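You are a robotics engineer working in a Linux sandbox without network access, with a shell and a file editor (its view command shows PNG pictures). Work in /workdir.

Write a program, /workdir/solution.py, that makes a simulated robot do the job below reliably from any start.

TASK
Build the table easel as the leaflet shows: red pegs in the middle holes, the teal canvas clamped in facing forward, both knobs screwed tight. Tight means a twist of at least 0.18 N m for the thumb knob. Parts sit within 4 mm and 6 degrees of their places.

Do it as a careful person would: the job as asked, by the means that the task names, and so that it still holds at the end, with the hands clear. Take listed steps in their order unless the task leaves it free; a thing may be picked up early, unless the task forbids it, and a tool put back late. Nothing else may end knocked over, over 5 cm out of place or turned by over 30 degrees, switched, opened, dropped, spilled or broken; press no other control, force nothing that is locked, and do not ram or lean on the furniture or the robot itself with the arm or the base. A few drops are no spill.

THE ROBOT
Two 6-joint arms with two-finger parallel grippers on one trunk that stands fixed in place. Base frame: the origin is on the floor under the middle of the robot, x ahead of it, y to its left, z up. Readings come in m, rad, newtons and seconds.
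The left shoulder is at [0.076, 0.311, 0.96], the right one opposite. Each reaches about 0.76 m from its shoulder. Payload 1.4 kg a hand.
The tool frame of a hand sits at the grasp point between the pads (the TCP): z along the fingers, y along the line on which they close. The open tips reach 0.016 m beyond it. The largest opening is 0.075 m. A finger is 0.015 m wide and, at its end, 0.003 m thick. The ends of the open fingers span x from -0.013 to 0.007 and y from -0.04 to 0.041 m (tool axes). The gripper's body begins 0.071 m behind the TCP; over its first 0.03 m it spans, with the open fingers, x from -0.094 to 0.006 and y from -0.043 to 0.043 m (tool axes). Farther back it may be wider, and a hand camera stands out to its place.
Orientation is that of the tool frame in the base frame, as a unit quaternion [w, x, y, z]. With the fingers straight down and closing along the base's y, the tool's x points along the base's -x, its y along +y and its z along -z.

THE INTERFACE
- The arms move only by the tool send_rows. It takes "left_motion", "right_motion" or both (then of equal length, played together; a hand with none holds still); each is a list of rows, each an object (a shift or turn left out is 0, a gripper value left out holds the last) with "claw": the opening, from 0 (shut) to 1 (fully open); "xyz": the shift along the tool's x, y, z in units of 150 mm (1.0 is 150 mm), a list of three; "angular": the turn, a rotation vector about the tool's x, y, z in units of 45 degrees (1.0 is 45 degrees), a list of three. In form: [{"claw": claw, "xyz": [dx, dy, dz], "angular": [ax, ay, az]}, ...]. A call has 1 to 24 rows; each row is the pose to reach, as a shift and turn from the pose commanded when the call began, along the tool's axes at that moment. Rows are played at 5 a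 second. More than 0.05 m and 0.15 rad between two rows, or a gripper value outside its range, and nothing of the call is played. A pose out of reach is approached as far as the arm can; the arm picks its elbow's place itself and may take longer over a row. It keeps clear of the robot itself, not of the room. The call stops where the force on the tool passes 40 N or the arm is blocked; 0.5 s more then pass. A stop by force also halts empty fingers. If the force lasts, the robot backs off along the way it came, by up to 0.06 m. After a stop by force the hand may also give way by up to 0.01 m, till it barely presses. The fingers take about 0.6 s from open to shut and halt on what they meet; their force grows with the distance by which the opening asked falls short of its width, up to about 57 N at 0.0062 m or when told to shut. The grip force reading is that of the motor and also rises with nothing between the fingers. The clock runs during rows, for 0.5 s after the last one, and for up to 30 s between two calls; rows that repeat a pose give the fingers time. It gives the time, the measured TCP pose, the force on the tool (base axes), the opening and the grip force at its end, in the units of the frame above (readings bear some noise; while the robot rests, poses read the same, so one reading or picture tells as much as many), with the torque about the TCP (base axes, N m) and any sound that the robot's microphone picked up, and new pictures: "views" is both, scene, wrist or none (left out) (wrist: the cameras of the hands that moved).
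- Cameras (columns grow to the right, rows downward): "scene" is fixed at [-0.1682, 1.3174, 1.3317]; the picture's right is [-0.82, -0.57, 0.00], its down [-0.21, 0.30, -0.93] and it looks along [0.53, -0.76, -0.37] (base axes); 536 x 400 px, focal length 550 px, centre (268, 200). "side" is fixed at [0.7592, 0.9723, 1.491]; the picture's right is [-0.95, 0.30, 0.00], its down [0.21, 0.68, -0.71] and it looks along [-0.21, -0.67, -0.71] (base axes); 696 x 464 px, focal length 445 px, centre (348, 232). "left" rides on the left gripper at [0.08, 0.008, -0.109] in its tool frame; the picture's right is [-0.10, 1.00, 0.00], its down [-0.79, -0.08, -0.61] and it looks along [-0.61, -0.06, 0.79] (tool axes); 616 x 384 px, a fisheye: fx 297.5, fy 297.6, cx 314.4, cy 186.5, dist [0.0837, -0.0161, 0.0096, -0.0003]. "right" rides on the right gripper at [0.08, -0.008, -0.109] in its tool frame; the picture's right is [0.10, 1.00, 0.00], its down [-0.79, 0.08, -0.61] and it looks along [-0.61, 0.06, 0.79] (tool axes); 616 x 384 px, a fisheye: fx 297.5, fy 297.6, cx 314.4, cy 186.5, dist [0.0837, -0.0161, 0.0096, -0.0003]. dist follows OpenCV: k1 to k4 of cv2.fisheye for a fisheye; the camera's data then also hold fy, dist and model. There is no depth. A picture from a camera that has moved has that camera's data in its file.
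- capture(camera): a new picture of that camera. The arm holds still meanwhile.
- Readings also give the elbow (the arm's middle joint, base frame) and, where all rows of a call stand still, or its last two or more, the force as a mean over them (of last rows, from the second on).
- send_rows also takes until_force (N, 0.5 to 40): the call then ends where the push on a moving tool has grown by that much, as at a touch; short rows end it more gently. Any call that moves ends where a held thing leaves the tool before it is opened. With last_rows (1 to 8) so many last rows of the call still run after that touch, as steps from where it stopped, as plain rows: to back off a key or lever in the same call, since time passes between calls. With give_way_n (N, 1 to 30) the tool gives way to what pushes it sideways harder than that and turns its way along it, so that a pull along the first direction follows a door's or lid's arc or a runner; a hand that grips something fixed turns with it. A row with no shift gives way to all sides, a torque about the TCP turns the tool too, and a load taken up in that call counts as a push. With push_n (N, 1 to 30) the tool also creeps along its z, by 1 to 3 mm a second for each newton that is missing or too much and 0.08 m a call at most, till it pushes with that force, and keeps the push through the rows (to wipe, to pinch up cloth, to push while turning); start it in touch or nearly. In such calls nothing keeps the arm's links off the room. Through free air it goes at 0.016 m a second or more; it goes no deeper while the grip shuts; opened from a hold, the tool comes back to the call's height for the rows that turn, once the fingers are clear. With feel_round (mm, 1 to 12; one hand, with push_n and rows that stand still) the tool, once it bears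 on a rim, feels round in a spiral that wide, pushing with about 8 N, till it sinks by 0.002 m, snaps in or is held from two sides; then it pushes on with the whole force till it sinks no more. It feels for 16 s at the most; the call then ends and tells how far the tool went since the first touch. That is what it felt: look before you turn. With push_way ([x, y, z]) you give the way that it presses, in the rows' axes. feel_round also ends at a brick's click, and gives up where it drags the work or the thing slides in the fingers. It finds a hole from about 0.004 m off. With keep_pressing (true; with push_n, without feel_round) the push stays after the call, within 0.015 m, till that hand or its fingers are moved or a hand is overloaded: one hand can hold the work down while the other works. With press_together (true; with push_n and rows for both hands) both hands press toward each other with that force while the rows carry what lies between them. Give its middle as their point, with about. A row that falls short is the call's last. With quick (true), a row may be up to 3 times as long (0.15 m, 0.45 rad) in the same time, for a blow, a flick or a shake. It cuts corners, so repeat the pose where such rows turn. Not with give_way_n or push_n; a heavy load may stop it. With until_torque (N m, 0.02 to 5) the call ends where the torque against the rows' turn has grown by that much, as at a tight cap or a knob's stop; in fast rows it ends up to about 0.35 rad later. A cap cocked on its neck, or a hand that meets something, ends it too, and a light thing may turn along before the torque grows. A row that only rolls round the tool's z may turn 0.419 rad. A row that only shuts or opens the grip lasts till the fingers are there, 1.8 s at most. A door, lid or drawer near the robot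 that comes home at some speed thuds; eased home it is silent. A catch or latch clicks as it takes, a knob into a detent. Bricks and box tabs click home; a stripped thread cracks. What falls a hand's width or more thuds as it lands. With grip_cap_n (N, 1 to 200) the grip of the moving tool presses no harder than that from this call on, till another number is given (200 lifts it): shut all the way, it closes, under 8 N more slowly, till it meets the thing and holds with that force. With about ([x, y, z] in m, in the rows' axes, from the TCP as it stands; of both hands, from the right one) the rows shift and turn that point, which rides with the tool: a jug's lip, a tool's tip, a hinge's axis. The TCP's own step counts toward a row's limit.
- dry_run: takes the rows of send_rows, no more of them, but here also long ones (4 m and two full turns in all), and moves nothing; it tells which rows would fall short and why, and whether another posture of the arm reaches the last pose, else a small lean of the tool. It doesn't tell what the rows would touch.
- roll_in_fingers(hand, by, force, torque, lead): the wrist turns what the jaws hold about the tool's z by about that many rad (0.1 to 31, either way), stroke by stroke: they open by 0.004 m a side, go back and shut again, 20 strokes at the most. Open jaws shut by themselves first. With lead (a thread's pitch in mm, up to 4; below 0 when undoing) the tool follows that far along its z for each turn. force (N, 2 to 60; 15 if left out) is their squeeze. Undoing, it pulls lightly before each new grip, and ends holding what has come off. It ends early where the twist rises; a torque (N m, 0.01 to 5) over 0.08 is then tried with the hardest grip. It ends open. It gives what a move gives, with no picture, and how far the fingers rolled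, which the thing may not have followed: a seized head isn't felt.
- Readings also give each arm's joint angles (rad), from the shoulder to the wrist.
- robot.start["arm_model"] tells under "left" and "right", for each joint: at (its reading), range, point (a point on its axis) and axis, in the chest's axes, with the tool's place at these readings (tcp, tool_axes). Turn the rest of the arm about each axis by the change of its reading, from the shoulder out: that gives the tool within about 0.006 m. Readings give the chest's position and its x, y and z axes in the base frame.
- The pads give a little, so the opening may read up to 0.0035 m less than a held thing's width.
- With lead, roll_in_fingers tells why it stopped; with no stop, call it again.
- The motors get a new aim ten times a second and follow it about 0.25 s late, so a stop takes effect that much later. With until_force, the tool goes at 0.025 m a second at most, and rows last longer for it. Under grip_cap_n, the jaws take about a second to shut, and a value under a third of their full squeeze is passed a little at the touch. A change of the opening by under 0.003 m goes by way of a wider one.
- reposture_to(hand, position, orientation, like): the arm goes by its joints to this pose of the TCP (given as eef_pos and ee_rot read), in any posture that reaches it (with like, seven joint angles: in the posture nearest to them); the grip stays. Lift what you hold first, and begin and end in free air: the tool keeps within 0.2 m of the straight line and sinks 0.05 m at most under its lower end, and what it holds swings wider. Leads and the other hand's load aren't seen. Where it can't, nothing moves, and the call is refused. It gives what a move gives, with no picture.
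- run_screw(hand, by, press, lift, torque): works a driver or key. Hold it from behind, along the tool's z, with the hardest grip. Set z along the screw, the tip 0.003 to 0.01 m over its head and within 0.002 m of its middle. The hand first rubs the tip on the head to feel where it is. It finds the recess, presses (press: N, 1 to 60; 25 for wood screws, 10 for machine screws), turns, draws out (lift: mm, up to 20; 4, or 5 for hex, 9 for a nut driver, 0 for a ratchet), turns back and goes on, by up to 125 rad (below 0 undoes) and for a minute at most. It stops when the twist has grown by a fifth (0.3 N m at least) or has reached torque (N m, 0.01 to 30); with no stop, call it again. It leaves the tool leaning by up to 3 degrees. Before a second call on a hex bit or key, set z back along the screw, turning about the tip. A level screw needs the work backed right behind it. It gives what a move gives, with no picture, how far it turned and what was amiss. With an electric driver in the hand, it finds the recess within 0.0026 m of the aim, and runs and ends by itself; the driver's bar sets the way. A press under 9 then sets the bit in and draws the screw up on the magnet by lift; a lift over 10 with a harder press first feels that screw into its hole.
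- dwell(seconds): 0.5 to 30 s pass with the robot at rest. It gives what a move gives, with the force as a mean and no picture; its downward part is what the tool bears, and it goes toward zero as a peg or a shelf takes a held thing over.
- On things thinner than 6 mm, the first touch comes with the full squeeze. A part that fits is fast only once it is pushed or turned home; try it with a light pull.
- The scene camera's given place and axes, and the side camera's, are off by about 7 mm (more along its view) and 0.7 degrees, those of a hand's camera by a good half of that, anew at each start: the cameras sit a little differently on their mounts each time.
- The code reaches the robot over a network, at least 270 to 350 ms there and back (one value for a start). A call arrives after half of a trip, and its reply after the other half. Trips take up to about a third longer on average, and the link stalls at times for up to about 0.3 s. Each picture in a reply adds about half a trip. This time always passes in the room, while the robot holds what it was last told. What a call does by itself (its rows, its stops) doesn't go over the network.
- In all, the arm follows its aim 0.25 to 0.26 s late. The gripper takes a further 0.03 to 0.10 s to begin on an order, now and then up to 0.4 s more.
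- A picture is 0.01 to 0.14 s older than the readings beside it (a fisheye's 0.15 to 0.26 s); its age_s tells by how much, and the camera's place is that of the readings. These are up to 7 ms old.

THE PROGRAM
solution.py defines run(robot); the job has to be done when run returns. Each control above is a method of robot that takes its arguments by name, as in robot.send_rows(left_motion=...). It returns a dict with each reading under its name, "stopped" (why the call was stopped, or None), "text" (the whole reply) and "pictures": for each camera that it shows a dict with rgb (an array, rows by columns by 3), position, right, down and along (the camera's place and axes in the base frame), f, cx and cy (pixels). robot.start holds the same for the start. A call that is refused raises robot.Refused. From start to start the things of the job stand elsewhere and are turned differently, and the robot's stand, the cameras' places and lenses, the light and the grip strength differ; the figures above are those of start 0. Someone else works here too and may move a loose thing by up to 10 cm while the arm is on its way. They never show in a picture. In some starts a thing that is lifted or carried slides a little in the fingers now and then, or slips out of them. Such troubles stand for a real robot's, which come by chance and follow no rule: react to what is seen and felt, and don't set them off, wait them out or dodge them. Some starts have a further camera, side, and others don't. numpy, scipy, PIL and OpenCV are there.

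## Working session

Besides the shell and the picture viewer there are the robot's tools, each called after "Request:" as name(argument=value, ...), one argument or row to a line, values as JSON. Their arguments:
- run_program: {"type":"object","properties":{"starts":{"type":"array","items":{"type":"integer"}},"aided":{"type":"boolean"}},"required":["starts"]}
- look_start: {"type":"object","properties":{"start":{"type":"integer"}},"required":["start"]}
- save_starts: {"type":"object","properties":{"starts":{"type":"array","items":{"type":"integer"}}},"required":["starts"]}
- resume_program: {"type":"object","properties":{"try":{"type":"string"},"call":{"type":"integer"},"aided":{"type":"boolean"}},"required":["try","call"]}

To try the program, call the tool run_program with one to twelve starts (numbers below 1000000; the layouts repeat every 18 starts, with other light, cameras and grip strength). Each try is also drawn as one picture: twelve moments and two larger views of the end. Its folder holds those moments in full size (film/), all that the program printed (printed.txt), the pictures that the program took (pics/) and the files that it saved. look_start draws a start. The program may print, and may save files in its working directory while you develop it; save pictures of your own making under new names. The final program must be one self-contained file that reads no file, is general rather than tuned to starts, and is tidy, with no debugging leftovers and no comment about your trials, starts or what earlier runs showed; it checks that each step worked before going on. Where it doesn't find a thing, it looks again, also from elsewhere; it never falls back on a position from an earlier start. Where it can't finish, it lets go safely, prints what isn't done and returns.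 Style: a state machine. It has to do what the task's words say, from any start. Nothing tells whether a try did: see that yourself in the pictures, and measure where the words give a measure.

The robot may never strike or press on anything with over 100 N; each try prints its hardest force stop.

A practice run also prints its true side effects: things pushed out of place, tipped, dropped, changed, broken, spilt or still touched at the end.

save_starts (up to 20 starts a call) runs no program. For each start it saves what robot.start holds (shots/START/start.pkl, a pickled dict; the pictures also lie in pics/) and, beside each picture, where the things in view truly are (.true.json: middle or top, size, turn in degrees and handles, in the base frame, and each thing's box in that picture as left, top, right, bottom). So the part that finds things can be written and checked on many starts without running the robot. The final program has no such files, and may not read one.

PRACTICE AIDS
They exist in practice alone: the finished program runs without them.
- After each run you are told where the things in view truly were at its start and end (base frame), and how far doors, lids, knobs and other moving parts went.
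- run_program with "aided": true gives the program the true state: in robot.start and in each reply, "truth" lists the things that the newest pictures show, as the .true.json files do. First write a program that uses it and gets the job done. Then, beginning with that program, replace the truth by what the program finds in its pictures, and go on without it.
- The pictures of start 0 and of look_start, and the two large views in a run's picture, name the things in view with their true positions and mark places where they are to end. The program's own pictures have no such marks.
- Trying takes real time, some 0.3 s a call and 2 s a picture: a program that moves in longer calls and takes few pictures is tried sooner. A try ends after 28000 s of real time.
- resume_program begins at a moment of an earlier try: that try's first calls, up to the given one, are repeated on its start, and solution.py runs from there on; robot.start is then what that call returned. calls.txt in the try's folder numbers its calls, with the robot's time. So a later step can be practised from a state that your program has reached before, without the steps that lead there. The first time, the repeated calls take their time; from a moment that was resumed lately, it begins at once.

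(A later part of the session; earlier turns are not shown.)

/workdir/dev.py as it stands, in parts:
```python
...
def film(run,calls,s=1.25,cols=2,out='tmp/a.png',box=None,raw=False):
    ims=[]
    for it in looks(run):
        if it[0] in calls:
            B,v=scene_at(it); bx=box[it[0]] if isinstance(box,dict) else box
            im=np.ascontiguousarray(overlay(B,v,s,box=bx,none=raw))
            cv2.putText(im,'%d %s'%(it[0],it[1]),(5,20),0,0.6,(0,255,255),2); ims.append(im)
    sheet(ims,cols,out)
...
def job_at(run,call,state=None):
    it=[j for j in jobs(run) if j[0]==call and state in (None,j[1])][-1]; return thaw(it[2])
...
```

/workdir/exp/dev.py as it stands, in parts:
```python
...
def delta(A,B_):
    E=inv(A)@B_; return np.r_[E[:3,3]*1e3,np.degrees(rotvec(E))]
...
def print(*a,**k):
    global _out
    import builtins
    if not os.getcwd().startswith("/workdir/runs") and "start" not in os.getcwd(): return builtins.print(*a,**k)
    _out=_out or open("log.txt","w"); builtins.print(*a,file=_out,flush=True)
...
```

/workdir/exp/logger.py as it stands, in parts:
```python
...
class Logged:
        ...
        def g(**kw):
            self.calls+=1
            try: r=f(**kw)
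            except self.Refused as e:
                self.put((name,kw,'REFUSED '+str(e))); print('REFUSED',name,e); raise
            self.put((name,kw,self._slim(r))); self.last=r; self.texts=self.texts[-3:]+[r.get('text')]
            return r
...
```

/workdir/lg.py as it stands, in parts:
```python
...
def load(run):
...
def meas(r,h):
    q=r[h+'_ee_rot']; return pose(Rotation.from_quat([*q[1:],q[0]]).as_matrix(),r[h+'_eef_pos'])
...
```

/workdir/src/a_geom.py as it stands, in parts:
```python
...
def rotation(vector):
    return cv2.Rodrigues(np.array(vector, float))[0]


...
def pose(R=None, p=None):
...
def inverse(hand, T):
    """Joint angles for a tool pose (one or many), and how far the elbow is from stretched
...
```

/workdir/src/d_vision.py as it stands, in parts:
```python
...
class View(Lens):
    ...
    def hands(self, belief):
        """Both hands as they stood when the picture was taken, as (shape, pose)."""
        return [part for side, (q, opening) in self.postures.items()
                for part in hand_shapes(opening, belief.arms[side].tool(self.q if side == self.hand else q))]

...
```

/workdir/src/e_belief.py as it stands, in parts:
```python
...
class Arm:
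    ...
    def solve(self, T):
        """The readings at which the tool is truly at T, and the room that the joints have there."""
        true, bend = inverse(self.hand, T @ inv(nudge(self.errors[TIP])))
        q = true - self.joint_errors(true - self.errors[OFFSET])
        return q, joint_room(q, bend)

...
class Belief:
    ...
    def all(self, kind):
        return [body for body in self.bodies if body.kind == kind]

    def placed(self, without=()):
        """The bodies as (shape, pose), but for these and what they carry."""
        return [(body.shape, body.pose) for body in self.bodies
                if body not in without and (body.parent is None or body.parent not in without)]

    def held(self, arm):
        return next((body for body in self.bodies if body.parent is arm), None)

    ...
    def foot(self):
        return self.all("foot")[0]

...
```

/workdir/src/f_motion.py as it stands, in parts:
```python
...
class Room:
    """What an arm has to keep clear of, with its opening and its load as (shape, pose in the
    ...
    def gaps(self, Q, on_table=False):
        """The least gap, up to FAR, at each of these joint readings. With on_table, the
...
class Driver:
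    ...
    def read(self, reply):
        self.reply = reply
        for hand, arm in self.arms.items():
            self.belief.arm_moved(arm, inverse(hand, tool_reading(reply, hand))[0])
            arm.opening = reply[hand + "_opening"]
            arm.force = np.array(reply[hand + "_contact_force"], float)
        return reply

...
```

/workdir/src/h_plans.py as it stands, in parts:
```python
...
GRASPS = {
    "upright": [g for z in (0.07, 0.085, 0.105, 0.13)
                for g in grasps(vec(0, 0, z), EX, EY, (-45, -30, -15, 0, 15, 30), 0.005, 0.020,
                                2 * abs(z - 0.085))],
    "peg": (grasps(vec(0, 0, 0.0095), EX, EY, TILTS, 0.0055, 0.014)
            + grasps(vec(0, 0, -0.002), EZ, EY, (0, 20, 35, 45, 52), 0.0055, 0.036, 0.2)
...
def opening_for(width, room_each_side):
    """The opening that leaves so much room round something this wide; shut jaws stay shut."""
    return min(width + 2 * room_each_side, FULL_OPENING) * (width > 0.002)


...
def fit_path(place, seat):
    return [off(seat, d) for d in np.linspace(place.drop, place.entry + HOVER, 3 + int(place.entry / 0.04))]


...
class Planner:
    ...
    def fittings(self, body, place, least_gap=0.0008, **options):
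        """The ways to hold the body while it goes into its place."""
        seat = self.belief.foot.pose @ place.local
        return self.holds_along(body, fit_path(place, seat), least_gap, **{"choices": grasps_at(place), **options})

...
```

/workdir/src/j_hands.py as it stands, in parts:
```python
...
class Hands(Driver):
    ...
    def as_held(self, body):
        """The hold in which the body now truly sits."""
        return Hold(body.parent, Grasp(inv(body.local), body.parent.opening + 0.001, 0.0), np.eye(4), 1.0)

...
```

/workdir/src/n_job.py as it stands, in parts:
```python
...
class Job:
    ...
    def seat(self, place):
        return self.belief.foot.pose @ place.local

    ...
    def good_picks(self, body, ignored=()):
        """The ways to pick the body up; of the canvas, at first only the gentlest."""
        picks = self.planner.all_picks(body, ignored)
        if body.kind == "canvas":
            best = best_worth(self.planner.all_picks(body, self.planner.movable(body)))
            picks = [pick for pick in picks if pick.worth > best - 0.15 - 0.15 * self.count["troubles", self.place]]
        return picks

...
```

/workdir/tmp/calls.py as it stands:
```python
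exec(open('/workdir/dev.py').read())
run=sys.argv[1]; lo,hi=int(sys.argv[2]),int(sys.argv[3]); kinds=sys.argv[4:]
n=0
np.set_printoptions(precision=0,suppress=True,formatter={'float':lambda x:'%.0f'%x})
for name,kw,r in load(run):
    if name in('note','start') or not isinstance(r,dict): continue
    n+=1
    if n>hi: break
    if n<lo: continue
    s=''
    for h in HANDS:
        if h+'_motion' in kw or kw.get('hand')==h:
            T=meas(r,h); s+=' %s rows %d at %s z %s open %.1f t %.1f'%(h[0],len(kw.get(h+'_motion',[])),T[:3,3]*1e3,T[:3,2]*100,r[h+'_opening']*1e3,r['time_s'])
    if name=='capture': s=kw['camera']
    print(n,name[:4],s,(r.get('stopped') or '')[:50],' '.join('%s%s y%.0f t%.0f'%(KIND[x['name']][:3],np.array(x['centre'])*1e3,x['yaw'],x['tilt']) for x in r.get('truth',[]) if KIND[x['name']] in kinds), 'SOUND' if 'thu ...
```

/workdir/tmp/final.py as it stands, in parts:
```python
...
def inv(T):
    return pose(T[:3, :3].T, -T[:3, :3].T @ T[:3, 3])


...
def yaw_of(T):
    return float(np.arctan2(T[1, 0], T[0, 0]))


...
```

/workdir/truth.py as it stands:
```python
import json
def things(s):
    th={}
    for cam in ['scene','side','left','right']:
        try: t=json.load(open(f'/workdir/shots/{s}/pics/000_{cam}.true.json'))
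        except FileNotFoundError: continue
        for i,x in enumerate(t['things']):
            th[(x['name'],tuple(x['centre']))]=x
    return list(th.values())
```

```bash
cd /workdir && grep -v "^ adv\|^== CHOOSE\|^   plan\|^ ring\|^== SWEEP\|  far\|^   at\|^   cand" runs/027_start176/log.txt | cut -c1-220 | awk '/call 11[0-9] |call 12[0-9] /{f=1} f' | head -60; PYTHONPATH=$PYTHONPATH:/workdir python3 tmp/calls.py 027_start176 122 180 upright foot | grep -v capt | cut -c1-220
```

```text
== FETCH upright 0 call 113 t 299 cpu 41
  fetch upright 0.51 False
  take upright 0.79 left 0 skew 0 
  look l 116 foo 0.73/110 lea 0.87/58 led 0.93/13 upr 0.99/69 upr 0.61/104
  look l 118 foo 0.68/102 lea 0.87/56 upr 0.99/76 upr 0.58/82
  grip miss [  -0.6   -1.0   -0.9    0.1   -0.2   -0.0]
  opening 18.9
  look l 122 foo 0.75/102 lea 0.84/71 upr 0.94/63 upr 0.60/105
  in hand change [   0.6   -1.4    0.1   -0.2   -0.4   -0.0]
== FIT upright 0 call 122 t 319 cpu 42
  look l 125 foo 0.18/197 lea 0.54/65 upr 0.78/61 upr 0.29/40 can 0.00/11 can 0.16/25 cla 0.00/13
  look r 132 foo 0.92/145 lea 0.35/66 led 0.70/39 upr 0.04/106
  look l 134 foo 0.88/163 lea 0.69/41 upr 0.89/59 upr 0.88/124 can 0.97/29 can 0.91/47
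  look r 135 foo 0.90/141 lea 0.51/67 led 0.83/39 upr 0.85/128
lined [  37.4   -6.4    1.3   -2.1   -9.6    1.1] bias [  -0.4   11.3  -48.1  138.6   33.6    0.9]
  look l 137 foo 0.85/128 lea 0.63/43 upr 0.85/54 upr 0.89/119 can 0.98/35 can 0.93/51
  look r 138 foo 0.91/138 lea 0.54/66 led 0.79/44 upr 0.87/132
lined [  14.6   -2.2    0.4   -0.8   -4.2    0.4] bias [  -1.3   27.6  -89.5  191.0   42.0    4.3]
  look l 140 foo 0.85/135 lea 0.64/43 upr 0.87/56 upr 0.87/120 can 0.98/33 can 0.93/49
  look r 141 foo 0.92/140 lea 0.58/66 led 0.82/48 upr 0.85/129
lined [  22.2    0.5    0.5   -0.3   -5.6    1.0] bias [  -1.9   46.5 -133.2  243.3   46.0    5.0]
Trouble while trying to put the held part into its place: the upright stays 22 mm beside its way in
== RECOVER upright 0 call 141 t 361 cpu 45
== FIT upright 0 call 142 t 365 cpu 45
Trouble while trying to put the held part into its place: the upright cannot go into its place as it is held
== RECOVER upright 0 call 142 t 365 cpu 45
== PUT_DOWN upright 0 call 143 t 368 cpu 45
  look l 147 foo 0.64/77 lea 0.72/90 led 0.90/101 upr 0.95/71 can 0.86/44
  look l 153 foo 0.80/49 lea 0.30/137 led 0.96/52 upr 0.01/78 can 0.84/47
== SEARCH upright 0 call 153 t 394 cpu 47
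  look l 155 foo 0.83/116 lea 0.01/65 upr 0.02/35 can 0.43/8 can 0.73/52
  look l 157 foo 0.82/84 lea 0.64/89 upr 0.01/94 upr 0.05/41
  look l 159 foo 0.75/9 lea 0.83/67 led 0.95/151 upr 0.00/87 upr 0.46/10
  look l 161 foo 0.87/100 lea 1.00/48 led 0.99/35 upr 0.01/161 upr 0.62/41 can 0.97/29 can 0.80/61
  look l 163 foo 0.91/37 lea 0.79/153 led 0.97/191 upr 0.00/83
   on easel upright 0 0.04 287
   on easel upright 5 0.04 289
   on easel upright 11 0.04 285
   on easel upright 16 0.03 279
   on easel upright 22 0.04 288
   on easel upright 27 0.04 284
   on easel upright 32 0.04 277
   on easel upright 38 0.04 279
  search upright True [ 602.3  488.7  747.0]  [([0.392, 0.282, 0.747], 2.0, 90), ([0.618, 0.478, 0.747], 70.0, 90)]
== FETCH upright 0 call 163 t 421 cpu 52
  fetch upright 0.92 False
  take upright 1.29 left 12 skew 0 
  look l 165 foo 0.88/25 lea 0.82/139 led 1.00/9 upr 0.96/64 can 0.93/29 can 0.82/56
  look l 167 foo 0.87/31 lea 0.85/120 led 0.99/106 upr 0.88/83 can 0.87/27 can 0.81/57
  grip miss [  -2.8    0.2    8.0    0.1   -1.6    0.4]
Trouble while trying to pick up the next part: the fingers stop 8 mm from their place on the upright
== RECOVER upright 1 call 171 t 442 cpu 53
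== FETCH upright 1 call 173 t 446 cpu 54
  fetch upright 0.92 False
  take upright 1.17 left 16 skew 0 
  look l 175 foo 0.78/116 upr 0.65/102 can 0.91/10 can 0.68/23 cla 0.50/11
  moved? upright (np.float64(90.70458865418595), np.float64(94.12)) (np.float64(71.32692800118689), np.float64(104.76)) [ 393.7  222.6  747.0]
Trouble while trying to pick up the next part: the upright has been moved
== RECOVER upright 1 call 175 t 452 cpu 55
Trouble while trying to get the hands free after a trouble: stopped in row 3 (left hand): the force on the tool passed its limit at 42 N (the readings are from after the stop)
123 send  l rows 24 at [546 288 928] z [17 -58 -80] open 18.9 t 326.0  foo[538 236 769] y-178 t0 upr[392 282 747] y2 t90 upr[517 268 966] y153 t29 
124 send  l rows 7 at [634 253 933] z [34 -53 -78] open 18.9 t 328.3  foo[538 236 769] y-178 t0 upr[392 282 747] y2 t90 upr[597 223 925] y-178 t14 
126 send  r rows 24 at [235 -571 1097] z [28 -43 -86] open 75.2 t 330.4 stopped in row 1 (left hand): the force on the too foo[538 236 769] y-178 t0 upr[392 282 747] y2 t90 upr[606 223 923] y-178 t17 
127 repo  r rows 0 at [235 -571 1097] z [28 -43 -86] open 75.2 t 331.5  foo[538 236 769] y-178 t0 upr[392 282 747] y2 t90 upr[604 223 936] y-178 t16 
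128 send  r rows 3 at [234 -571 1097] z [28 -43 -86] open 75.2 t 333.0  foo[538 236 769] y-178 t0 upr[392 282 747] y2 t90 upr[601 223 925] y-178 t14 
129 send  r rows 24 at [568 -466 1030] z [75 -1 -66] open 75.2 t 338.7  foo[538 236 769] y-178 t0 upr[392 282 747] y2 t90 upr[601 222 925] y-178 t14 
130 send  r rows 24 at [703 -129 939] z [67 61 -42] open 75.2 t 344.5  foo[538 236 769] y-178 t0 upr[392 282 747] y2 t90 upr[601 222 925] y-178 t14 
131 send  r rows 24 at [583 185 847] z [20 95 -23] open 75.2 t 350.2  foo[538 236 769] y-178 t0 upr[392 282 747] y2 t90 upr[601 222 925] y-178 t14 
133 send  l rows 10 at [615 250 886] z [24 -57 -79] open 18.9 t 353.8  foo[538 236 769] y-178 t0 upr[392 282 747] y2 t90 upr[603 222 925] y-178 t14 
136 send  l rows 8 at [603 253 886] z [17 -55 -82] open 18.9 t 357.5  foo[538 236 769] y-178 t0 upr[392 282 747] y2 t90 upr[591 223 926] y-178 t12 
139 send  l rows 7 at [609 254 887] z [20 -54 -82] open 18.9 t 361.1  foo[538 236 769] y-178 t0 upr[392 282 747] y2 t90 upr[596 224 926] y-177 t13 
142 send  l rows 7 at [626 262 888] z [29 -56 -77] open 18.9 t 365.0  foo[538 236 769] y-178 t0 upr[392 282 747] y2 t90 upr[613 233 924] y-177 t17 
143 send  l rows 9 at [640 294 920] z [42 -56 -71] open 18.9 t 368.0  foo[538 236 769] y-178 t0 upr[392 282 747] y2 t90 upr[621 264 953] y-177 t24 
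144 send  r rows 24 at [377 -556 1067] z [56 -31 -77] open 75.2 t 374.3  foo[538 236 769] y-178 t0 upr[392 282 747] y2 t90 upr[621 265 953] y-177 t24 
145 send  r rows 6 at [236 -572 1097] z [28 -43 -86] open 75.2 t 376.3  foo[538 236 769] y-178 t0 upr[392 282 747] y2 t90 upr[621 265 953] y-177 t24 
146 send  l rows 20 at [600 453 801] z [85 -18 -49] open 18.9 t 381.2  foo[538 236 769] y-178 t0 upr[392 282 747] y2 t90 upr[557 454 760] y76 t97 
148 send  l rows 13 at [605 460 788] z [85 -16 -50] open 18.8 t 385.3  foo[538 236 769] y-178 t0 upr[392 282 747] y2 t90 upr[562 462 752] y77 t93 
149 send  l rows 11 at [581 457 779] z [82 -18 -55] open 18.8 t 388.4  foo[538 236 769] y-178 t0 upr[392 282 747] y2 t90 upr[537 460 748] y74 t90 
150 send  l rows 2 at [602 462 789] z [86 -17 -48] open 18.8 t 389.7  foo[538 236 769] y-178 t0 upr[392 282 747] y2 t90 upr[560 468 754] y75 t94 
151 send  l rows 2 at [607 464 792] z [87 -16 -46] open 45.1 t 391.1  foo[538 236 769] y-178 t0 upr[392 282 747] y2 t90 upr[565 469 747] y75 t90 
152 send  l rows 9 at [646 470 833] z [94 -16 -31] open 45.1 t 394.0  foo[538 236 769] y-178 t0 upr[392 282 747] y2 t90 upr[618 478 747] y70 t90 
154 send  l rows 11 at [608 349 828] z [51 -62 -59] open 74.9 t 398.2  foo[538 236 769] y-178 t0 upr[392 282 747] y2 t90 upr[618 478 747] y70 t90 
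156 send  l rows 15 at [493 403 790] z [39 -62 -68] open 74.9 t 403.0  foo[538 236 769] y-178 t0 upr[392 282 747] y2 t90 upr[618 478 747] y70 t90 
158 send  l rows 22 at [420 508 874] z [19 26 -95] open 74.9 t 409.7  foo[538 236 769] y-178 t0 upr[392 282 747] y2 t90 upr[618 478 747] y70 t90 
160 send  l rows 10 at [533 338 934] z [41 33 -85] open 74.9 t 413.7  foo[538 236 769] y-178 t0 upr[392 282 747] y2 t90 upr[618 478 747] y70 t90 
162 send  l rows 24 at [418 518 942] z [66 -7 -75] open 74.9 t 420.8  foo[538 236 769] y-178 t0 upr[392 282 747] y2 t90 upr[618 478 747] y70 t90 
164 send  l rows 11 at [698 478 824] z [84 -22 -50] open 34.1 t 427.1  foo[538 236 769] y-178 t0 upr[392 282 747] y2 t90 upr[618 478 747] y70 t90 
166 send  l rows 13 at [697 474 792] z [82 -23 -52] open 34.1 t 431.2  foo[538 236 769] y-178 t0 upr[392 282 747] y2 t90 upr[618 478 747] y70 t90 
168 send  l rows 11 at [668 473 776] z [77 -24 -60] open 34.1 t 435.0  foo[538 236 769] y-178 t0 upr[392 282 747] y2 t90 upr[616 478 747] y70 t90 
169 send  l rows 7 at [668 474 776] z [77 -23 -60] open 34.1 t 437.3  foo[538 236 769] y-178 t0 upr[392 282 747] y2 t90 upr[616 478 747] y70 t90 
170 send  l rows 7 at [663 475 776] z [76 -23 -61] open 34.1 t 439.5  foo[538 236 769] y-178 t0 upr[392 282 747] y2 t90 upr[616 478 747] y70 t90 
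171 send  l rows 7 at [658 475 775] z [74 -23 -63] open 34.1 t 441.8  foo[538 236 769] y-178 t0 upr[392 282 747] y2 t90 upr[616 478 747] y70 t90 
172 send  l rows 2 at [658 476 775] z [74 -23 -63] open 44.1 t 443.2  foo[538 236 769] y-178 t0 upr[392 282 747] y2 t90 upr[616 478 747] y70 t90 
173 send  l rows 9 at [698 480 825] z [84 -23 -49] open 44.1 t 446.2  foo[538 236 769] y-178 t0 upr[392 282 747] y2 t90 upr[622 487 747] y71 t90 
174 send  l rows 19 at [405 239 762] z [14 -27 -95] open 33.5 t 451.9  foo[542 236 769] y-178 t0 upr[388 338 747] y8 t90 upr[622 487 747] y71 t90 
176 send  l rows 2 at [407 239 763] z [15 -27 -95] open 43.5 t 454.6  foo[549 235 769] y-179 t0 upr[388 338 747] y8 t90 upr[622 487 747] y71 t90 
177 send  l rows 8 at [398 243 761] z [10 -26 -96] open 43.5 t 456.1 stopped in row 3 (left hand): the force on the too foo[550 235 769] y-179 t0 upr[388 338 747] y8 t90 upr[622 487 747] y71 t90 
178 repo  l rows 0 at [401 241 762] z [11 -26 -96] open 43.5 t 457.2  foo[550 235 769] y-179 t0 upr[388 338 747] y8 t90 upr[622 487 747] y71 t90 
179 send  l rows 2 at [400 242 762] z [11 -26 -96] open 53.5 t 458.7  foo[550 235 769] y-179 t0 upr[388 338 747] y8 t90 upr[622 487 747] y71 t90 
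180 send  l rows 8 at [400 241 810] z [11 -26 -96] open 53.5 t 461.3  foo[550 235 769] y-179 t0 upr[388 338 747] y8 t90 upr[622 487 747] y71 t90 
```

```bash
cd /workdir && export OMP_NUM_THREADS=1 OPENBLAS_NUM_THREADS=1 PYTHONPATH=$PYTHONPATH:/workdir && sed -n 95,165p src/a_geom.py; python3 - <<'E'
exec(open('/workdir/dev.py').read())
np.set_printoptions(precision=0,suppress=True,linewidth=200,formatter={'float':lambda x:'%.0f'%x})
n=0; cmd=None
for name,kw,r in load('027_start176'):
    if name=='start': cmd=meas(r,'left'); continue
    if name=='note' or not isinstance(r,dict): continue
    n+=1
    if 'left_motion' in kw:
        row=kw['left_motion'][-1]; cmd=cmd@pose(rotation(np.array(row['angular'])*np.pi/4),np.array(row['xyz'])*0.15)
    if name=='reposture_to' and kw['hand']=='left': cmd=meas(last,'left')
    if name!='capture': last=r
    if 119<n<190 and name!='capture':
        T=meas(r,'left'); print(n,name[:4],'L' if 'left_motion' in kw else ' ',np.degrees(r['left_joint angles']),np.degrees(inverse('left',T)[0]),'cmd',cmd[:3,3]*1e3,'off',(T[:3,3]-cmd[:3,3])*1e3,'F',np.array(r['left_contact_force']), r['text'][:0] if n!=126 else r['text'][:400])
E
```

```text
    R = A[:3, :3] @ rotation(rotvec(A[:3, :3].T @ B[:3, :3]) * s)
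    return pose(R, A[:3, 3] + s * (B[:3, 3] - A[:3, 3]))


# ---------------------------------------------------------------- the arms' kinematics

HANDS = ("left", "right")
SIDE = {"left": 1.0, "right": -1.0}
SHOULDER_Z, UPPER_ARM, FOREARM, WRIST_LINK = 0.96, 0.264, (0.245, 0.06), 0.074
WRIST_IN_TOOL = vec(-0.044, 0.0, -0.1663)
JOINT_LOW = vec(-2.58, -1.535, 0.30, -1.535, -1.535, -2.059)
JOINT_HIGH = vec(2.58, 2.059, 3.054, 1.535, 1.535, 2.059)
TOOL_DOWN = np.diag([-1.0, 1.0, -1.0])


def arm_base(hand):
    return vec(0.06, 0.3 * SIDE[hand], SHOULDER_Z)


def axis_turns(axis, angles):
    """Rotation matrices about the x, y or z axis (0, 1, 2) for an array of angles."""
    R = np.zeros(np.shape(angles) + (3, 3))
    i, j = (axis + 1) % 3, (axis + 2) % 3
    R[..., axis, axis] = 1
    R[..., i, i] = R[..., j, j] = np.cos(angles)
    R[..., j, i], R[..., i, j] = np.sin(angles), -np.sin(angles)
    return R


def forward(hand, q, links=False):
    """The tool's pose at these joint angles (one set or many); with links, also the joints'
    places and axes."""
    steps = ((0, 0, 0), (0.02, 0, 0), (0, 0, UPPER_ARM), (FOREARM[0], 0, FOREARM[1]),
             (0, 0, -WRIST_LINK), (0, 0, 0))
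    angles = q - vec(0, 0, np.pi / 2, np.pi / 2, 0, 0)
    R, p, places, ways = axis_turns(2, 0 * angles[..., 0]), arm_base(hand), [], []
    for k, (axis, step) in enumerate(zip((2, 1, 1, 1, 0, 2), steps)):
        p = p + R @ step
        places.append(p)
        ways.append(R[..., axis])
        R = R @ axis_turns(axis, angles[..., k])
    T = np.zeros(R.shape[:-2] + (4, 4))
    T[..., :3, :3] = R @ TOOL_DOWN
    T[..., :3, 3], T[..., 3, 3] = p - T[..., :3, :3] @ WRIST_IN_TOOL, 1
    return (T, np.stack(places, -2), np.stack(ways, -2)) if links else T


def inverse(hand, T):
    """Joint angles for a tool pose (one or many), and how far the elbow is from stretched
    (below 0: out of reach)."""
    x, y, z = np.moveaxis(T[..., :3, :3] @ WRIST_IN_TOOL + T[..., :3, 3] - arm_base(hand), -1, 0)
    q0 = np.arctan2(y, x)
    M = axis_turns(2, -q0) @ T[..., :3, :3] @ TOOL_DOWN
    pitch = np.arctan2(M[..., 0, 2], M[..., 2, 2])
    q4 = -np.arcsin(np.clip(M[..., 1, 2], -1, 1))
    q5 = np.arctan2(M[..., 1, 0], M[..., 1, 1])
    r = np.hypot(x, y) - 0.02 + WRIST_LINK * np.sin(pitch)
    h = z + WRIST_LINK * np.cos(pitch)
    fore, kink = np.hypot(*FOREARM), np.arctan2(FOREARM[1], FOREARM[0])
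    cos_bend = (r * r + h * h - UPPER_ARM ** 2 - fore ** 2) / (2 * UPPER_ARM * fore)
    bend = np.arccos(np.clip(cos_bend, -1, 1))
    q1 = np.arctan2(r, h) - np.arctan2(fore * np.sin(bend), UPPER_ARM + fore * np.cos(bend))
    q2 = bend + kink
    q = np.stack([q0, q1, q2, wrap(pitch - q1 - q2 + np.pi), q4, q5], -1)
    return q, bend - np.maximum(cos_bend - 1, 0)


def joint_room(q, bend):
    """How far the joints keep from their limits. A nearly stretched arm is hard to steer, so the
    elbow's bend counts for less."""
    return np.minimum(np.minimum(q - JOINT_LOW, JOINT_HIGH - q).min(-1), 0.55 * bend - 0.037)
120 send L [-24 45 0 97 21 46 -75] [24 45 97 20 -44 -75] cmd [514 406 770] off [-1 -1 1] F [-1 -1 -0] 
121 send L [-24 41 0 96 27 46 -75] [24 41 96 27 -44 -75] cmd [516 407 819] off [-5 -2 -13] F [-1 -0 -1] 
123 send L [-13 58 0 43 78 53 43] [13 57 43 77 -37 43] cmd [545 284 927] off [1 4 1] F [-4 -2 -1] 
124 send L [-9 67 0 27 69 55 81] [9 67 26 69 -35 81] cmd [585 247 900] off [50 6 33] F [-9 -2 2] 
126 send   [-9 68 0 35 66 54 81] [9 68 35 66 -36 81] cmd [585 247 900] off [34 3 -23] F [7 1 -0] time_s: 330.4
left_eef_pos: [0.6182, 0.2498, 0.8771]
left_ee_rot: [-0.112, -0.648, 0.691, -0.3]
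left_contact_force: [6.9, 1.3, -0.5]
left_wrist_torque: [-0.04, -0.07, 0.0]
left_opening: 0.0189
left_grasp_force: 56.3
left_joint angles: [-0.15, 1.192, 0.0, 0.616, 1.148, 0.941, 1.417]
left_elbow: [0.3187, 0.3432, 1.0586]
right_eef_pos: [0.235, -0.5713, 1.0971]
right_ee_rot: [0.234, 0.465, 0.844, -0.1
127 repo   [-9 69 0 35 69 54 81] [9 69 35 69 -36 81] cmd [585 247 900] off [23 1 -28] F [8 2 -0] 
128 send   [-9 67 0 35 68 54 81] [9 68 35 68 -36 81] cmd [585 247 900] off [30 2 -13] F [8 2 4] 
129 send   [-9 67 0 35 68 54 81] [9 68 35 68 -36 81] cmd [585 247 900] off [30 2 -13] F [5 0 1] 
130 send   [-9 67 0 35 68 54 81] [9 68 35 68 -36 81] cmd [585 247 900] off [30 2 -13] F [5 1 1] 
131 send   [-9 67 0 35 68 54 81] [9 67 36 68 -36 81] cmd [585 247 900] off [29 1 -13] F [4 1 0] 
133 send L [-9 67 0 37 66 53 81] [9 67 37 66 -37 81] cmd [586 251 891] off [30 -1 -5] F [6 2 3] 
136 send L [-9 68 0 33 73 55 82] [9 68 33 73 -35 82] cmd [573 252 896] off [30 0 -10] F [5 1 2] 
139 send L [-9 68 0 34 71 56 82] [9 67 34 71 -35 82] cmd [583 254 897] off [26 -0 -10] F [2 1 2] 
142 send L [-10 67 0 37 62 53 81] [10 66 38 62 -37 81] cmd [605 262 915] off [22 0 -27] F [6 1 -1] 
143 send L [-13 64 0 37 58 50 78] [13 64 38 57 -40 78] cmd [616 292 928] off [24 3 -8] F [-3 -1 -1] 
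144 send   [-13 64 0 37 58 50 78] [13 64 37 58 -40 78] cmd [616 292 928] off [25 3 -8] F [0 1 0] 
145 send   [-13 64 0 37 58 50 78] [13 64 37 58 -40 78] cmd [616 292 928] off [25 3 -8] F [-1 -1 -1] 
146 send L [-23 47 0 102 -24 60 -24] [23 47 102 -24 -30 -24] cmd [556 460 820] off [44 -6 -19] F [1 -1 0] 
148 send L [-23 50 0 99 -25 61 -25] [23 50 99 -25 -29 -25] cmd [555 457 791] off [50 2 -4] F [-2 -1 6] 
149 send L [-23 48 0 103 -22 61 -29] [23 48 103 -22 -29 -29] cmd [521 453 783] off [59 5 -4] F [1 -0 3] 
150 send L [-23 49 0 101 -27 60 -27] [23 49 101 -26 -30 -27] cmd [552 456 783] off [50 6 6] F [-6 -2 11] 
151 send L [-23 50 0 101 -28 60 -27] [23 50 101 -28 -30 -27] cmd [552 456 783] off [55 8 9] F [-4 -1 8] 
152 send L [-23 51 0 96 -36 59 -23] [23 51 96 -36 -31 -23] cmd [610 465 851] off [36 5 -18] F [3 1 -1] 
154 send L [-16 55 0 69 28 42 -40] [16 55 69 28 -48 -40] cmd [571 343 839] off [38 6 -11] F [-3 -1 -0] 
156 send L [-30 58 0 76 43 43 16] [30 58 76 43 -47 16] cmd [452 403 831] off [41 -0 -41] F [2 2 -1] 
158 send L [-20 22 0 108 34 101 -93] [20 22 108 34 11 -93] cmd [400 507 918] off [21 1 -45] F [-2 -0 -0] 
160 send L [8 24 0 98 35 112 -107] [-8 24 98 35 22 -107] cmd [519 334 970] off [14 4 -36] F [-0 1 -2] 
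162 send L [-43 16 0 101 32 60 -2] [43 16 101 32 -30 -2] cmd [400 513 992] off [18 6 -50] F [3 2 0] 
164 send L [-21 65 0 59 2 59 -29] [21 65 59 2 -31 -29] cmd [658 475 819] off [40 3 6] F [-5 -2 0] 
166 send L [-21 68 0 58 0 59 -30] [21 68 58 0 -31 -30] cmd [653 473 797] off [43 1 -5] F [3 0 0] 
168 send L [-22 66 0 63 5 60 -32] [22 66 63 5 -30 -32] cmd [624 472 784] off [45 1 -8] F [-4 -2 0] 
169 send L [-22 66 0 63 5 60 -32] [22 66 63 5 -30 -32] cmd [623 474 784] off [45 1 -8] F [2 0 0] 
170 send L [-22 65 0 64 5 60 -32] [22 65 64 5 -30 -32] cmd [616 474 786] off [47 1 -10] F [0 0 -0] 
171 send L [-22 65 0 64 7 60 -33] [22 65 64 7 -30 -33] cmd [612 475 787] off [46 -0 -11] F [0 0 0] 
172 send L [-22 65 0 64 7 60 -33] [22 65 64 7 -30 -33] cmd [612 475 787] off [46 0 -11] F [1 1 0] 
173 send L [-22 65 0 59 1 58 -29] [22 65 59 1 -32 -29] cmd [660 476 837] off [38 3 -12] F [4 1 -0] 
174 send L [10 28 0 124 16 76 -77] [-10 28 124 17 -14 -77] cmd [398 231 805] off [7 8 -43] F [-9 1 10] 
176 send L [10 28 0 124 16 76 -77] [-10 28 124 16 -14 -77] cmd [398 231 805] off [9 8 -42] F [-8 2 9] 
177 send L [10 29 0 123 20 76 -76] [-10 29 123 20 -14 -76] cmd [410 245 818] off [-12 -2 -57] F [-1 0 1] 
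178 repo   [10 28 0 123 20 76 -76] [-10 29 123 19 -14 -76] cmd [398 243 761] off [2 -2 1] F [0 -1 0] 
179 send L [10 29 0 123 20 76 -76] [-10 29 123 20 -14 -76] cmd [398 243 761] off [2 -1 1] F [0 -0 0] 
180 send L [10 21 0 119 30 76 -76] [-10 21 119 30 -14 -76] cmd [405 241 818] off [-4 0 -8] F [1 -0 -1] 
181 send L [-2 21 0 123 29 75 -84] [2 20 123 29 -15 -84] cmd [392 309 797] off [2 -1 4] F [-0 -1 1] 
183 send L [-2 24 0 124 25 75 -84] [2 24 124 25 -15 -84] cmd [394 312 782] off [-1 -0 -0] F [-1 0 -0] 
185 send L [-2 27 0 125 21 75 -84] [2 27 125 21 -15 -84] cmd [394 312 764] off [-0 -0 -1] F [0 0 -1] 
186 send L [-2 27 0 125 21 75 -84] [2 27 125 21 -15 -84] cmd [394 312 764] off [-0 -0 -1] F [0 -0 0] 
187 send L [-2 21 0 123 29 75 -84] [2 21 123 29 -15 -84] cmd [399 312 810] off [-5 -1 -8] F [-0 0 -2] 
189 send L [-12 31 0 89 69 44 11] [12 31 89 69 -46 11] cmd [409 242 944] off [-3 -0 -2] F [-2 -1 0] 
```

```bash
cd /workdir && export OMP_NUM_THREADS=1 OPENBLAS_NUM_THREADS=1 PYTHONPATH=$PYTHONPATH:/workdir && cat exp/job.py | head -40; cat > tmp/e20.py <<'E'
exec(open('/workdir/dev.py').read())
import builtins; print=builtins.print
np.set_printoptions(precision=3,suppress=True,linewidth=200)
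for run,call in (('027_start191',281),('027_start185',336)):
    J=job_at(run,call); B=J.belief; b=J.held(); a=b.parent; g=J.hands.as_held(b).grasp
    path=fit_path(J.place,J.seat(J.place))
    Q,sp=a.solve(np.array(path)@g.T); print(run,'spare',sp,np.degrees(Q[[0,-1]]))
    own=[(b.shape,path[0])]
    print(' gaps',Room(a,opening_for(g.width,0.007),B.placed([b])).gaps(Q,True)*1e3,Room(a,opening_for(g.width,0.007),own).gaps(Q[:1],True)*1e3, 'foot',B.foot.middle*1e3,np.degrees(yaw_of(B.foot.pose)))
    print([ (x.kind,round(Room(a,opening_for(g.width,0.007),[(x.shape,x.pose)]).gaps(Q,True).min()*1e3,1)) for x in B.bodies if x is not b])
film('027_start191',[274,281,289,297],s=1.0,cols=2)
E
python3 tmp/e20.py
```

```text
def _note(self,state):
    print('==',state.name,self.place.kind,self.places.index(self.place),'call',self.robot.calls,'t %.0f'%self.hands.reply['time_s'],'cpu %.0f'%_time.process_time())
    if state in (State.FETCH,State.ARRANGE,State.SWEEP,State.SEARCH,State.RECOVER,State.CHECK,State.TIGHTEN,State.TIDY,State.CLEAR,State.PUT_DOWN) and not type(self.robot).__name__=='Mock':
        self.robot.note('job',(self.robot.calls,state.name,freeze(self)))
    if STOP(self,state): raise SystemExit
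def _explain(self,e):
    import builtins
    builtins.print('T%d %s %s: %s'%(self.robot.calls,self.place.kind,type(e).__name__,e)) if not type(self.robot).__name__=='Mock' else 0
    if not isinstance(e,Trouble): print(traceback.format_exc())
    else: print('   at',' < '.join('%s:%d'%(f.name,f.lineno) for f in traceback.extract_tb(e.__traceback__)[:0:-1]))
Job.note=_note; Job.explain=_explain
STOP=lambda job,state: False
def main(R):
    J=Job(R)
    try: J.run()
    except SystemExit: pass
    say('end: t %.0f'%J.hands.reply['time_s'],'done',sum(p.done for p in J.places),'of',len(J.places),'cpu %.0f'%_time.process_time(),'rss %.0f'%(__import__('resource').getrusage(0).ru_maxrss/1e3))
027_start191 spare [0.819 0.811 0.805 0.798 0.746 0.603 0.445] [[-23.409  18.917 121.127  10.896  41.049  29.946]
 [-28.031  17.061  74.369  62.437  43.228  35.119]]
 gaps [-1.288 -0.664  9.627 11.46  11.655 17.172 24.715] [7.252] foot [534.225 250.931 769.641] -156.41362760761535
[('foot', np.float64(28.7)), ('leaflet', np.float64(30.0)), ('upright', np.float64(-1.3)), ('upright', np.float64(30.0)), ('clamp', np.float64(30.0)), ('canvas block', np.float64(30.0)), ('canvas', np.float64(30.0)), ('rail', np.float64(30.0)), ('peg block', np.float64(30.0)), ('peg', np.float64(30.0)), ('peg', np.float64(27.0)), ('cup', np.float64(30.0)), ('cup', np.float64(30.0)), ('knob', np.float64(30.0)), ('knob', np.float64(30.0))]
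027_start185 spare [-0.512 -0.53  -0.548] [[ 17.474  74.243  15.123 117.29   59.811 104.472]
 [ 17.561  72.036  15.116 119.373  59.849 104.328]]
 gaps [10.817  9.731 10.154] [-5.5] foot [434.502  29.761 769.765] -63.015928584086
[('foot', np.float64(30.0)), ('leaflet', np.float64(30.0)), ('ledge', np.float64(30.0)), ('upright', np.float64(9.7)), ('upright', np.float64(30.0)), ('clamp', np.float64(30.0)), ('canvas block', np.float64(30.0)), ('rail', np.float64(30.0)), ('peg block', np.float64(30.0)), ('peg', np.float64(30.0)), ('peg', np.float64(30.0)), ('cup', np.float64(30.0)), ('cup', np.float64(30.0)), ('knob', np.float64(30.0)), ('knob', np.float64(30.0))]
```

```bash
cd /workdir && export OMP_NUM_THREADS=1 OPENBLAS_NUM_THREADS=1 PYTHONPATH=$PYTHONPATH:/workdir && cat > tmp/e20.py <<'E'
exec(open('/workdir/dev.py').read())
import builtins; print=builtins.print
np.set_printoptions(precision=3,suppress=True,linewidth=200)
J=job_at('027_start185',327,'FETCH'); B=J.belief; b=B.all('canvas')[0]; a=J.arms['right']; g=GRASPS['canvas'][18]
path=fit_path(J.place,J.seat(J.place))
Q,sp=a.solve(np.array(path)@g.T); print('spare',sp,np.degrees(Q[[0,-1]]),B.foot.middle*1e3,np.degrees(yaw_of(B.foot.pose)))
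print([(h.arm.hand,GRASPS['canvas'].index(h.grasp),round(h.worth,2)) for h in J.planner.fittings(b,J.place)])
print([(h.arm.hand,GRASPS['canvas'].index(h.grasp),round(h.worth,2),round(h.skew,2)) for h in J.good_picks(b)])
J=job_at('027_start185',336); B=J.belief; b=J.held(); print(delta(g.T,inv(b.local)),B.foot.middle*1e3,np.degrees(yaw_of(B.foot.pose)))
E
python3 tmp/e20.py; python3 tmp/calls.py 027_start185 326 337 foot | cut -c1-160
```

```text
spare [0.204 0.15  0.094] [[17.08  47.198 63.163 76.288 63.653 81.417]
 [17.043 48.371 55.779 82.59  63.649 81.49 ]] [425.081  31.159 769.691] -75.708787831998
[('left', 17, np.float64(0.71)), ('left', 29, np.float64(0.71)), ('left', 21, np.float64(0.71)), ('left', 9, np.float64(0.68)), ('left', 13, np.float64(0.68)), ('left', 5, np.float64(0.6)), ('right', 19, np.float64(0.52)), ('right', 11, np.float64(0.43)), ('right', 15, np.float64(0.43)), ('right', 27, np.float64(0.36)), ('right', 10, np.float64(0.35)), ('right', 23, np.float64(0.35)), ('left', 1, np.float64(0.34)), ('right', 18, np.float64(0.24))]
[('right', 18, np.float64(0.91), 0.0), ('right', 22, np.float64(0.91), 0.0)]
[-0.568  0.    -0.515 -0.     0.    -0.   ] [434.502  29.761 769.765] -63.015928584086
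326 capt left  foo[421 33 769] y-76 t0 
327 capt right  foo[421 33 769] y-76 t0 
328 send  l rows 21 at [235 572 1097] z [28 43 -86] open 74.3 t 751.6  foo[421 33 769] y-76 t0 
329 send  r rows 16 at [633 -145 866] z [30 83 -47] open 42.4 t 755.7  foo[421 33 769] y-76 t0 
330 capt right  foo[421 33 769] y-76 t0 
331 send  r rows 13 at [632 -147 840] z [30 83 -47] open 42.4 t 759.9  foo[421 33 769] y-76 t0 
332 capt right  foo[421 33 769] y-76 t0 
333 send  r rows 11 at [634 -147 819] z [30 83 -47] open 42.4 t 763.6  foo[421 33 769] y-76 t0 
334 send  r rows 2 at [634 -147 819] z [30 83 -47] open 15.3 t 765.1  foo[421 33 769] y-76 t0 
335 send  r rows 6 at [636 -147 854] z [30 83 -47] open 15.3 t 767.1  foo[421 33 769] y-76 t0 
336 capt right  foo[421 33 769] y-76 t0 
337 send  r rows 24 at [426 191 950] z [65 44 -62] open 15.3 t 781.3  foo[421 33 769] y-76 t0 
```

```bash
cd /workdir && grep -v "^ adv\|^== CHOOSE\|^   plan\|^ ring\|^== SWEEP\|  far\|^   at" runs/026_start160/log.txt | cut -c1-200 | awk '/take canvas/{f=1} f' | head -14; grep -v "^ adv\|^== CHOOSE\|^   plan\|^ ring\|^== SWEEP\|  far\|^   at" runs/027_start188/log.txt | cut -c1-200 | awk '/take canvas/{f=1} f' | head -14; cat tmp/e14.py | head -30; for s in 188 189 185; do echo $s; grep -n "poke \|poked\|misplacement peg\|== CHECK peg" runs/027_start$s/log.txt | tail -22 | cut -c1-210; done
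```

```text
  take canvas 1.05 left 24 skew 0 
  look l 347 foo 0.94/27 led 0.88/10 can 0.97/101 can 0.99/59 cla 0.79/136 rai 0.95/81
  look l 349 foo 0.98/22 can 0.95/104 can 0.96/57 cla 0.76/143 rai 0.96/84 kno 0.68/28
  grip miss [  -0.6    0.3    1.6   -0.1   -0.1    0.1]
  opening 14.9
  look l 354 foo 0.97/22 led 0.95/4 can 0.98/57 cla 0.76/142 rai 0.95/84 kno 0.65/27
  in hand change [   0.0    0.0    0.0    0.0    0.0    0.0]
== FIT canvas 5 call 354 t 824 cpu 84
  look l 357 foo 0.77/69 lea 0.86/83 led 1.00/19 upr 0.53/53 upr 0.84/15
  look l 359 foo 0.83/75 lea 0.85/87 led 0.87/20 upr 0.59/60 upr 0.92/15
Trouble while trying to put the held part into its place: the canvas does not sit in the fingers as it did
== RECOVER canvas 5 call 359 t 841 cpu 86
== FIT canvas 5 call 359 t 841 cpu 86
  look l 361 foo 0.77/69 lea 0.87/85 led 0.96/18 upr 0.52/51 upr 0.87/15
  take canvas 1.14 right 14 skew 0 
  look r 334 foo 0.81/56 lea 0.62/97 led 0.84/109 upr 0.84/50 upr 0.90/77 cla 0.82/49
  look r 336 foo 0.90/65 lea 0.62/97 led 0.85/106 upr 0.80/44 upr 0.87/69 can 0.94/10 can 0.83/74 cla 0.71/115 rai 1.00/14
  grip miss [   3.4    0.8    0.6   -0.1    0.3    0.5]
  opening 15.1
  look r 342 foo 0.90/76 lea 0.61/99 led 0.84/110 upr 0.84/63 upr 0.86/83 can 0.80/6 can 0.76/72 cla 0.77/84
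  in hand change [ -10.6    0.0    7.5   -0.3    3.3   -0.4]
== FIT canvas 5 call 342 t 782 cpu 75
  look r 345 lea 0.42/83 upr 0.91/43
  look l 347 foo 0.89/69 lea 0.84/30 led 0.78/80 upr 0.18/9 upr 0.59/39 can 0.88/152
  look r 349 lea 0.60/67 upr 0.99/29 upr 0.83/55
  look l 350 foo 0.89/59 lea 0.83/29 led 0.90/52 upr 0.75/46 can 0.88/153
lined [   1.6    0.2    6.4    0.4   -0.2    0.2] bias [  -0.6    2.8    1.4   -7.3   -2.0    0.1]
  look r 352 lea 0.59/71 upr 0.94/42
exec(open('/workdir/dev.py').read())
run=sys.argv[1]; call=int(sys.argv[2]); kind=sys.argv[3]
it=[i for i in looks(run) if i[0]<call][-1]; B=thaw(it[3])
n=0; last=None
for name,kw,r in load(run):
    if name in('note','start') or not isinstance(r,dict): continue
    n+=1
    if n==call: break
    if name!='capture': last=r
h='left' if 'left_motion' in kw else 'right'; T0=meas(last,h); arm=B.arms[h]
print('table depth',[B.table.depth(b.middle)*1e3 for b in B.all(kind)])
for row in kw[h+'_motion']:
    T=T0@pose(Rotation.from_rotvec(np.array(row['angular'])*np.pi/4).as_matrix(),np.array(row['xyz'])*0.15); q=inverse(h,T)[0]; Tt=arm.tool(q)
    print(Tt[:3,3]*1e3,['%.0f'%(1e3*hand_gaps(Tt[None],0.04,[(b.shape,b.pose)])[0]) for b in B.all(kind)])
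188
208:== CHECK peg 2 call 151 t 339 cpu 37
209:  misplacement peg [  -0.0   -1.0   -1.0] 0.3
210:  misplacement peg [  -0.0   -1.0   -1.0] 0.3
259:== CHECK peg 3 call 204 t 462 cpu 49
260:  misplacement peg [   0.3   -0.5    0.1] 0.4
261:  misplacement peg [   0.3   -0.5    0.1] 0.4
749:== CHECK peg 2 call 779 t 1805 cpu 111
752:  misplacement peg [  -0.1   -0.7    1.1] 4.1
755:== CHECK peg 3 call 785 t 1823 cpu 112
758:  misplacement peg [   0.3   -0.1   -0.1] 4.0
851:== CHECK peg 2 call 852 t 1967 cpu 127
854:  misplacement peg [  -0.2   -0.7    0.9] 4.4
856:== CHECK peg 3 call 856 t 1975 cpu 128
857:  misplacement peg [   0.3   -0.1    0.1] 4.1
858:  misplacement peg [   0.3   -0.1    0.1] 4.1
870:  misplacement peg [  -0.2   -0.7    0.9] 4.4
871:  misplacement peg [   0.3   -0.1    0.1] 4.1
883:  misplacement peg [  -0.2   -0.7    0.9] 4.4
884:  misplacement peg [   0.3   -0.1    0.1] 4.1
189
320:  misplacement peg [   0.7   -0.5   -0.3] 0.3
375:== CHECK peg 3 call 316 t 739 cpu 86
376:  misplacement peg [   0.0   -0.8   -0.0] 0.3
377:  misplacement peg [   0.0   -0.8   -0.0] 0.3
1051:== CHECK peg 2 call 1123 t 2547 cpu 184
1054:  misplacement peg [   0.6   -0.3    1.1] 4.5
1057:== CHECK peg 3 call 1129 t 2568 cpu 186
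1059:  misplacement peg [   0.8   -0.2    3.7] 4.0
1060:  poke right 26 0.69 4.3 [([0.452, 0.086, 0.827], -105.0, 83), ([0.463, 0.185, 0.827], -91.0, 83)]
1063: poked [  -0.9    1.1   -8.1    0.1   -0.3    0.3] [([0.452, 0.086, 0.827], -105.0, 83), ([0.463, 0.185, 0.827], -91.0, 83)] [([0.47, 0.134, 0.769], -97.0, 0)]
1064: poked [   0.3   -7.1   -1.8    0.9    0.6    0.1] [([0.453, 0.086, 0.827], -110.0, 78), ([0.463, 0.185, 0.827], -91.0, 83)] [([0.47, 0.134, 0.769], -97.0, 0)]
1065: poked [   0.2   -8.0    0.4    1.1    0.7    0.0] [([0.455, 0.085, 0.827], -109.0, 78), ([0.465, 0.185, 0.827], -90.0, 82)] [([0.472, 0.133, 0.769], -97.0, 0)]
1069:== CHECK peg 3 call 1144 t 2618 cpu 189
1072:  misplacement peg [   0.8    0.1   -0.1] 3.4
1165:== CHECK peg 2 call 1219 t 2778 cpu 203
1168:  misplacement peg [   0.0   -0.5    1.7] 4.1
1170:== CHECK peg 3 call 1223 t 2790 cpu 204
1173:  misplacement peg [   0.4   -0.4   -0.0] 4.1
1185:  misplacement peg [   0.1   -0.5    1.7] 4.3
1186:  misplacement peg [   0.3   -0.4   -0.0] 4.1
1198:  misplacement peg [   0.1   -0.5    1.7] 4.3
1199:  misplacement peg [   0.3   -0.4   -0.0] 4.1
185
198:== CHECK peg 2 call 142 t 306 cpu 39
199:  misplacement peg [   0.6   -1.3   -0.5] 0.2
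200:  misplacement peg [   0.6   -1.3   -0.5] 0.2
256:== CHECK peg 3 call 198 t 422 cpu 48
257:  misplacement peg [   0.6   -1.2   -0.8] 0.1
258:  misplacement peg [   0.6   -1.2   -0.8] 0.1
882:== CHECK peg 2 call 933 t 2122 cpu 167
885:  misplacement peg [  -0.1   -0.4   -0.1] 4.0
888:== CHECK peg 3 call 937 t 2131 cpu 168
891:  misplacement peg [   0.1   -0.3    0.8] 3.9
1010:== CHECK peg 2 call 1019 t 2318 cpu 183
1013:  misplacement peg [  -0.2   -0.5   -0.1] 4.0
1015:== CHECK peg 3 call 1023 t 2329 cpu 184
1018:  misplacement peg [  -0.1   -0.5    0.9] 3.8
1030:  misplacement peg [  -0.2   -0.5   -0.1] 4.0
1031:  misplacement peg [  -0.1   -0.5    0.9] 3.8
1043:  misplacement peg [  -0.2   -0.5   -0.1] 4.0
1044:  misplacement peg [  -0.1   -0.5    0.9] 3.8
```

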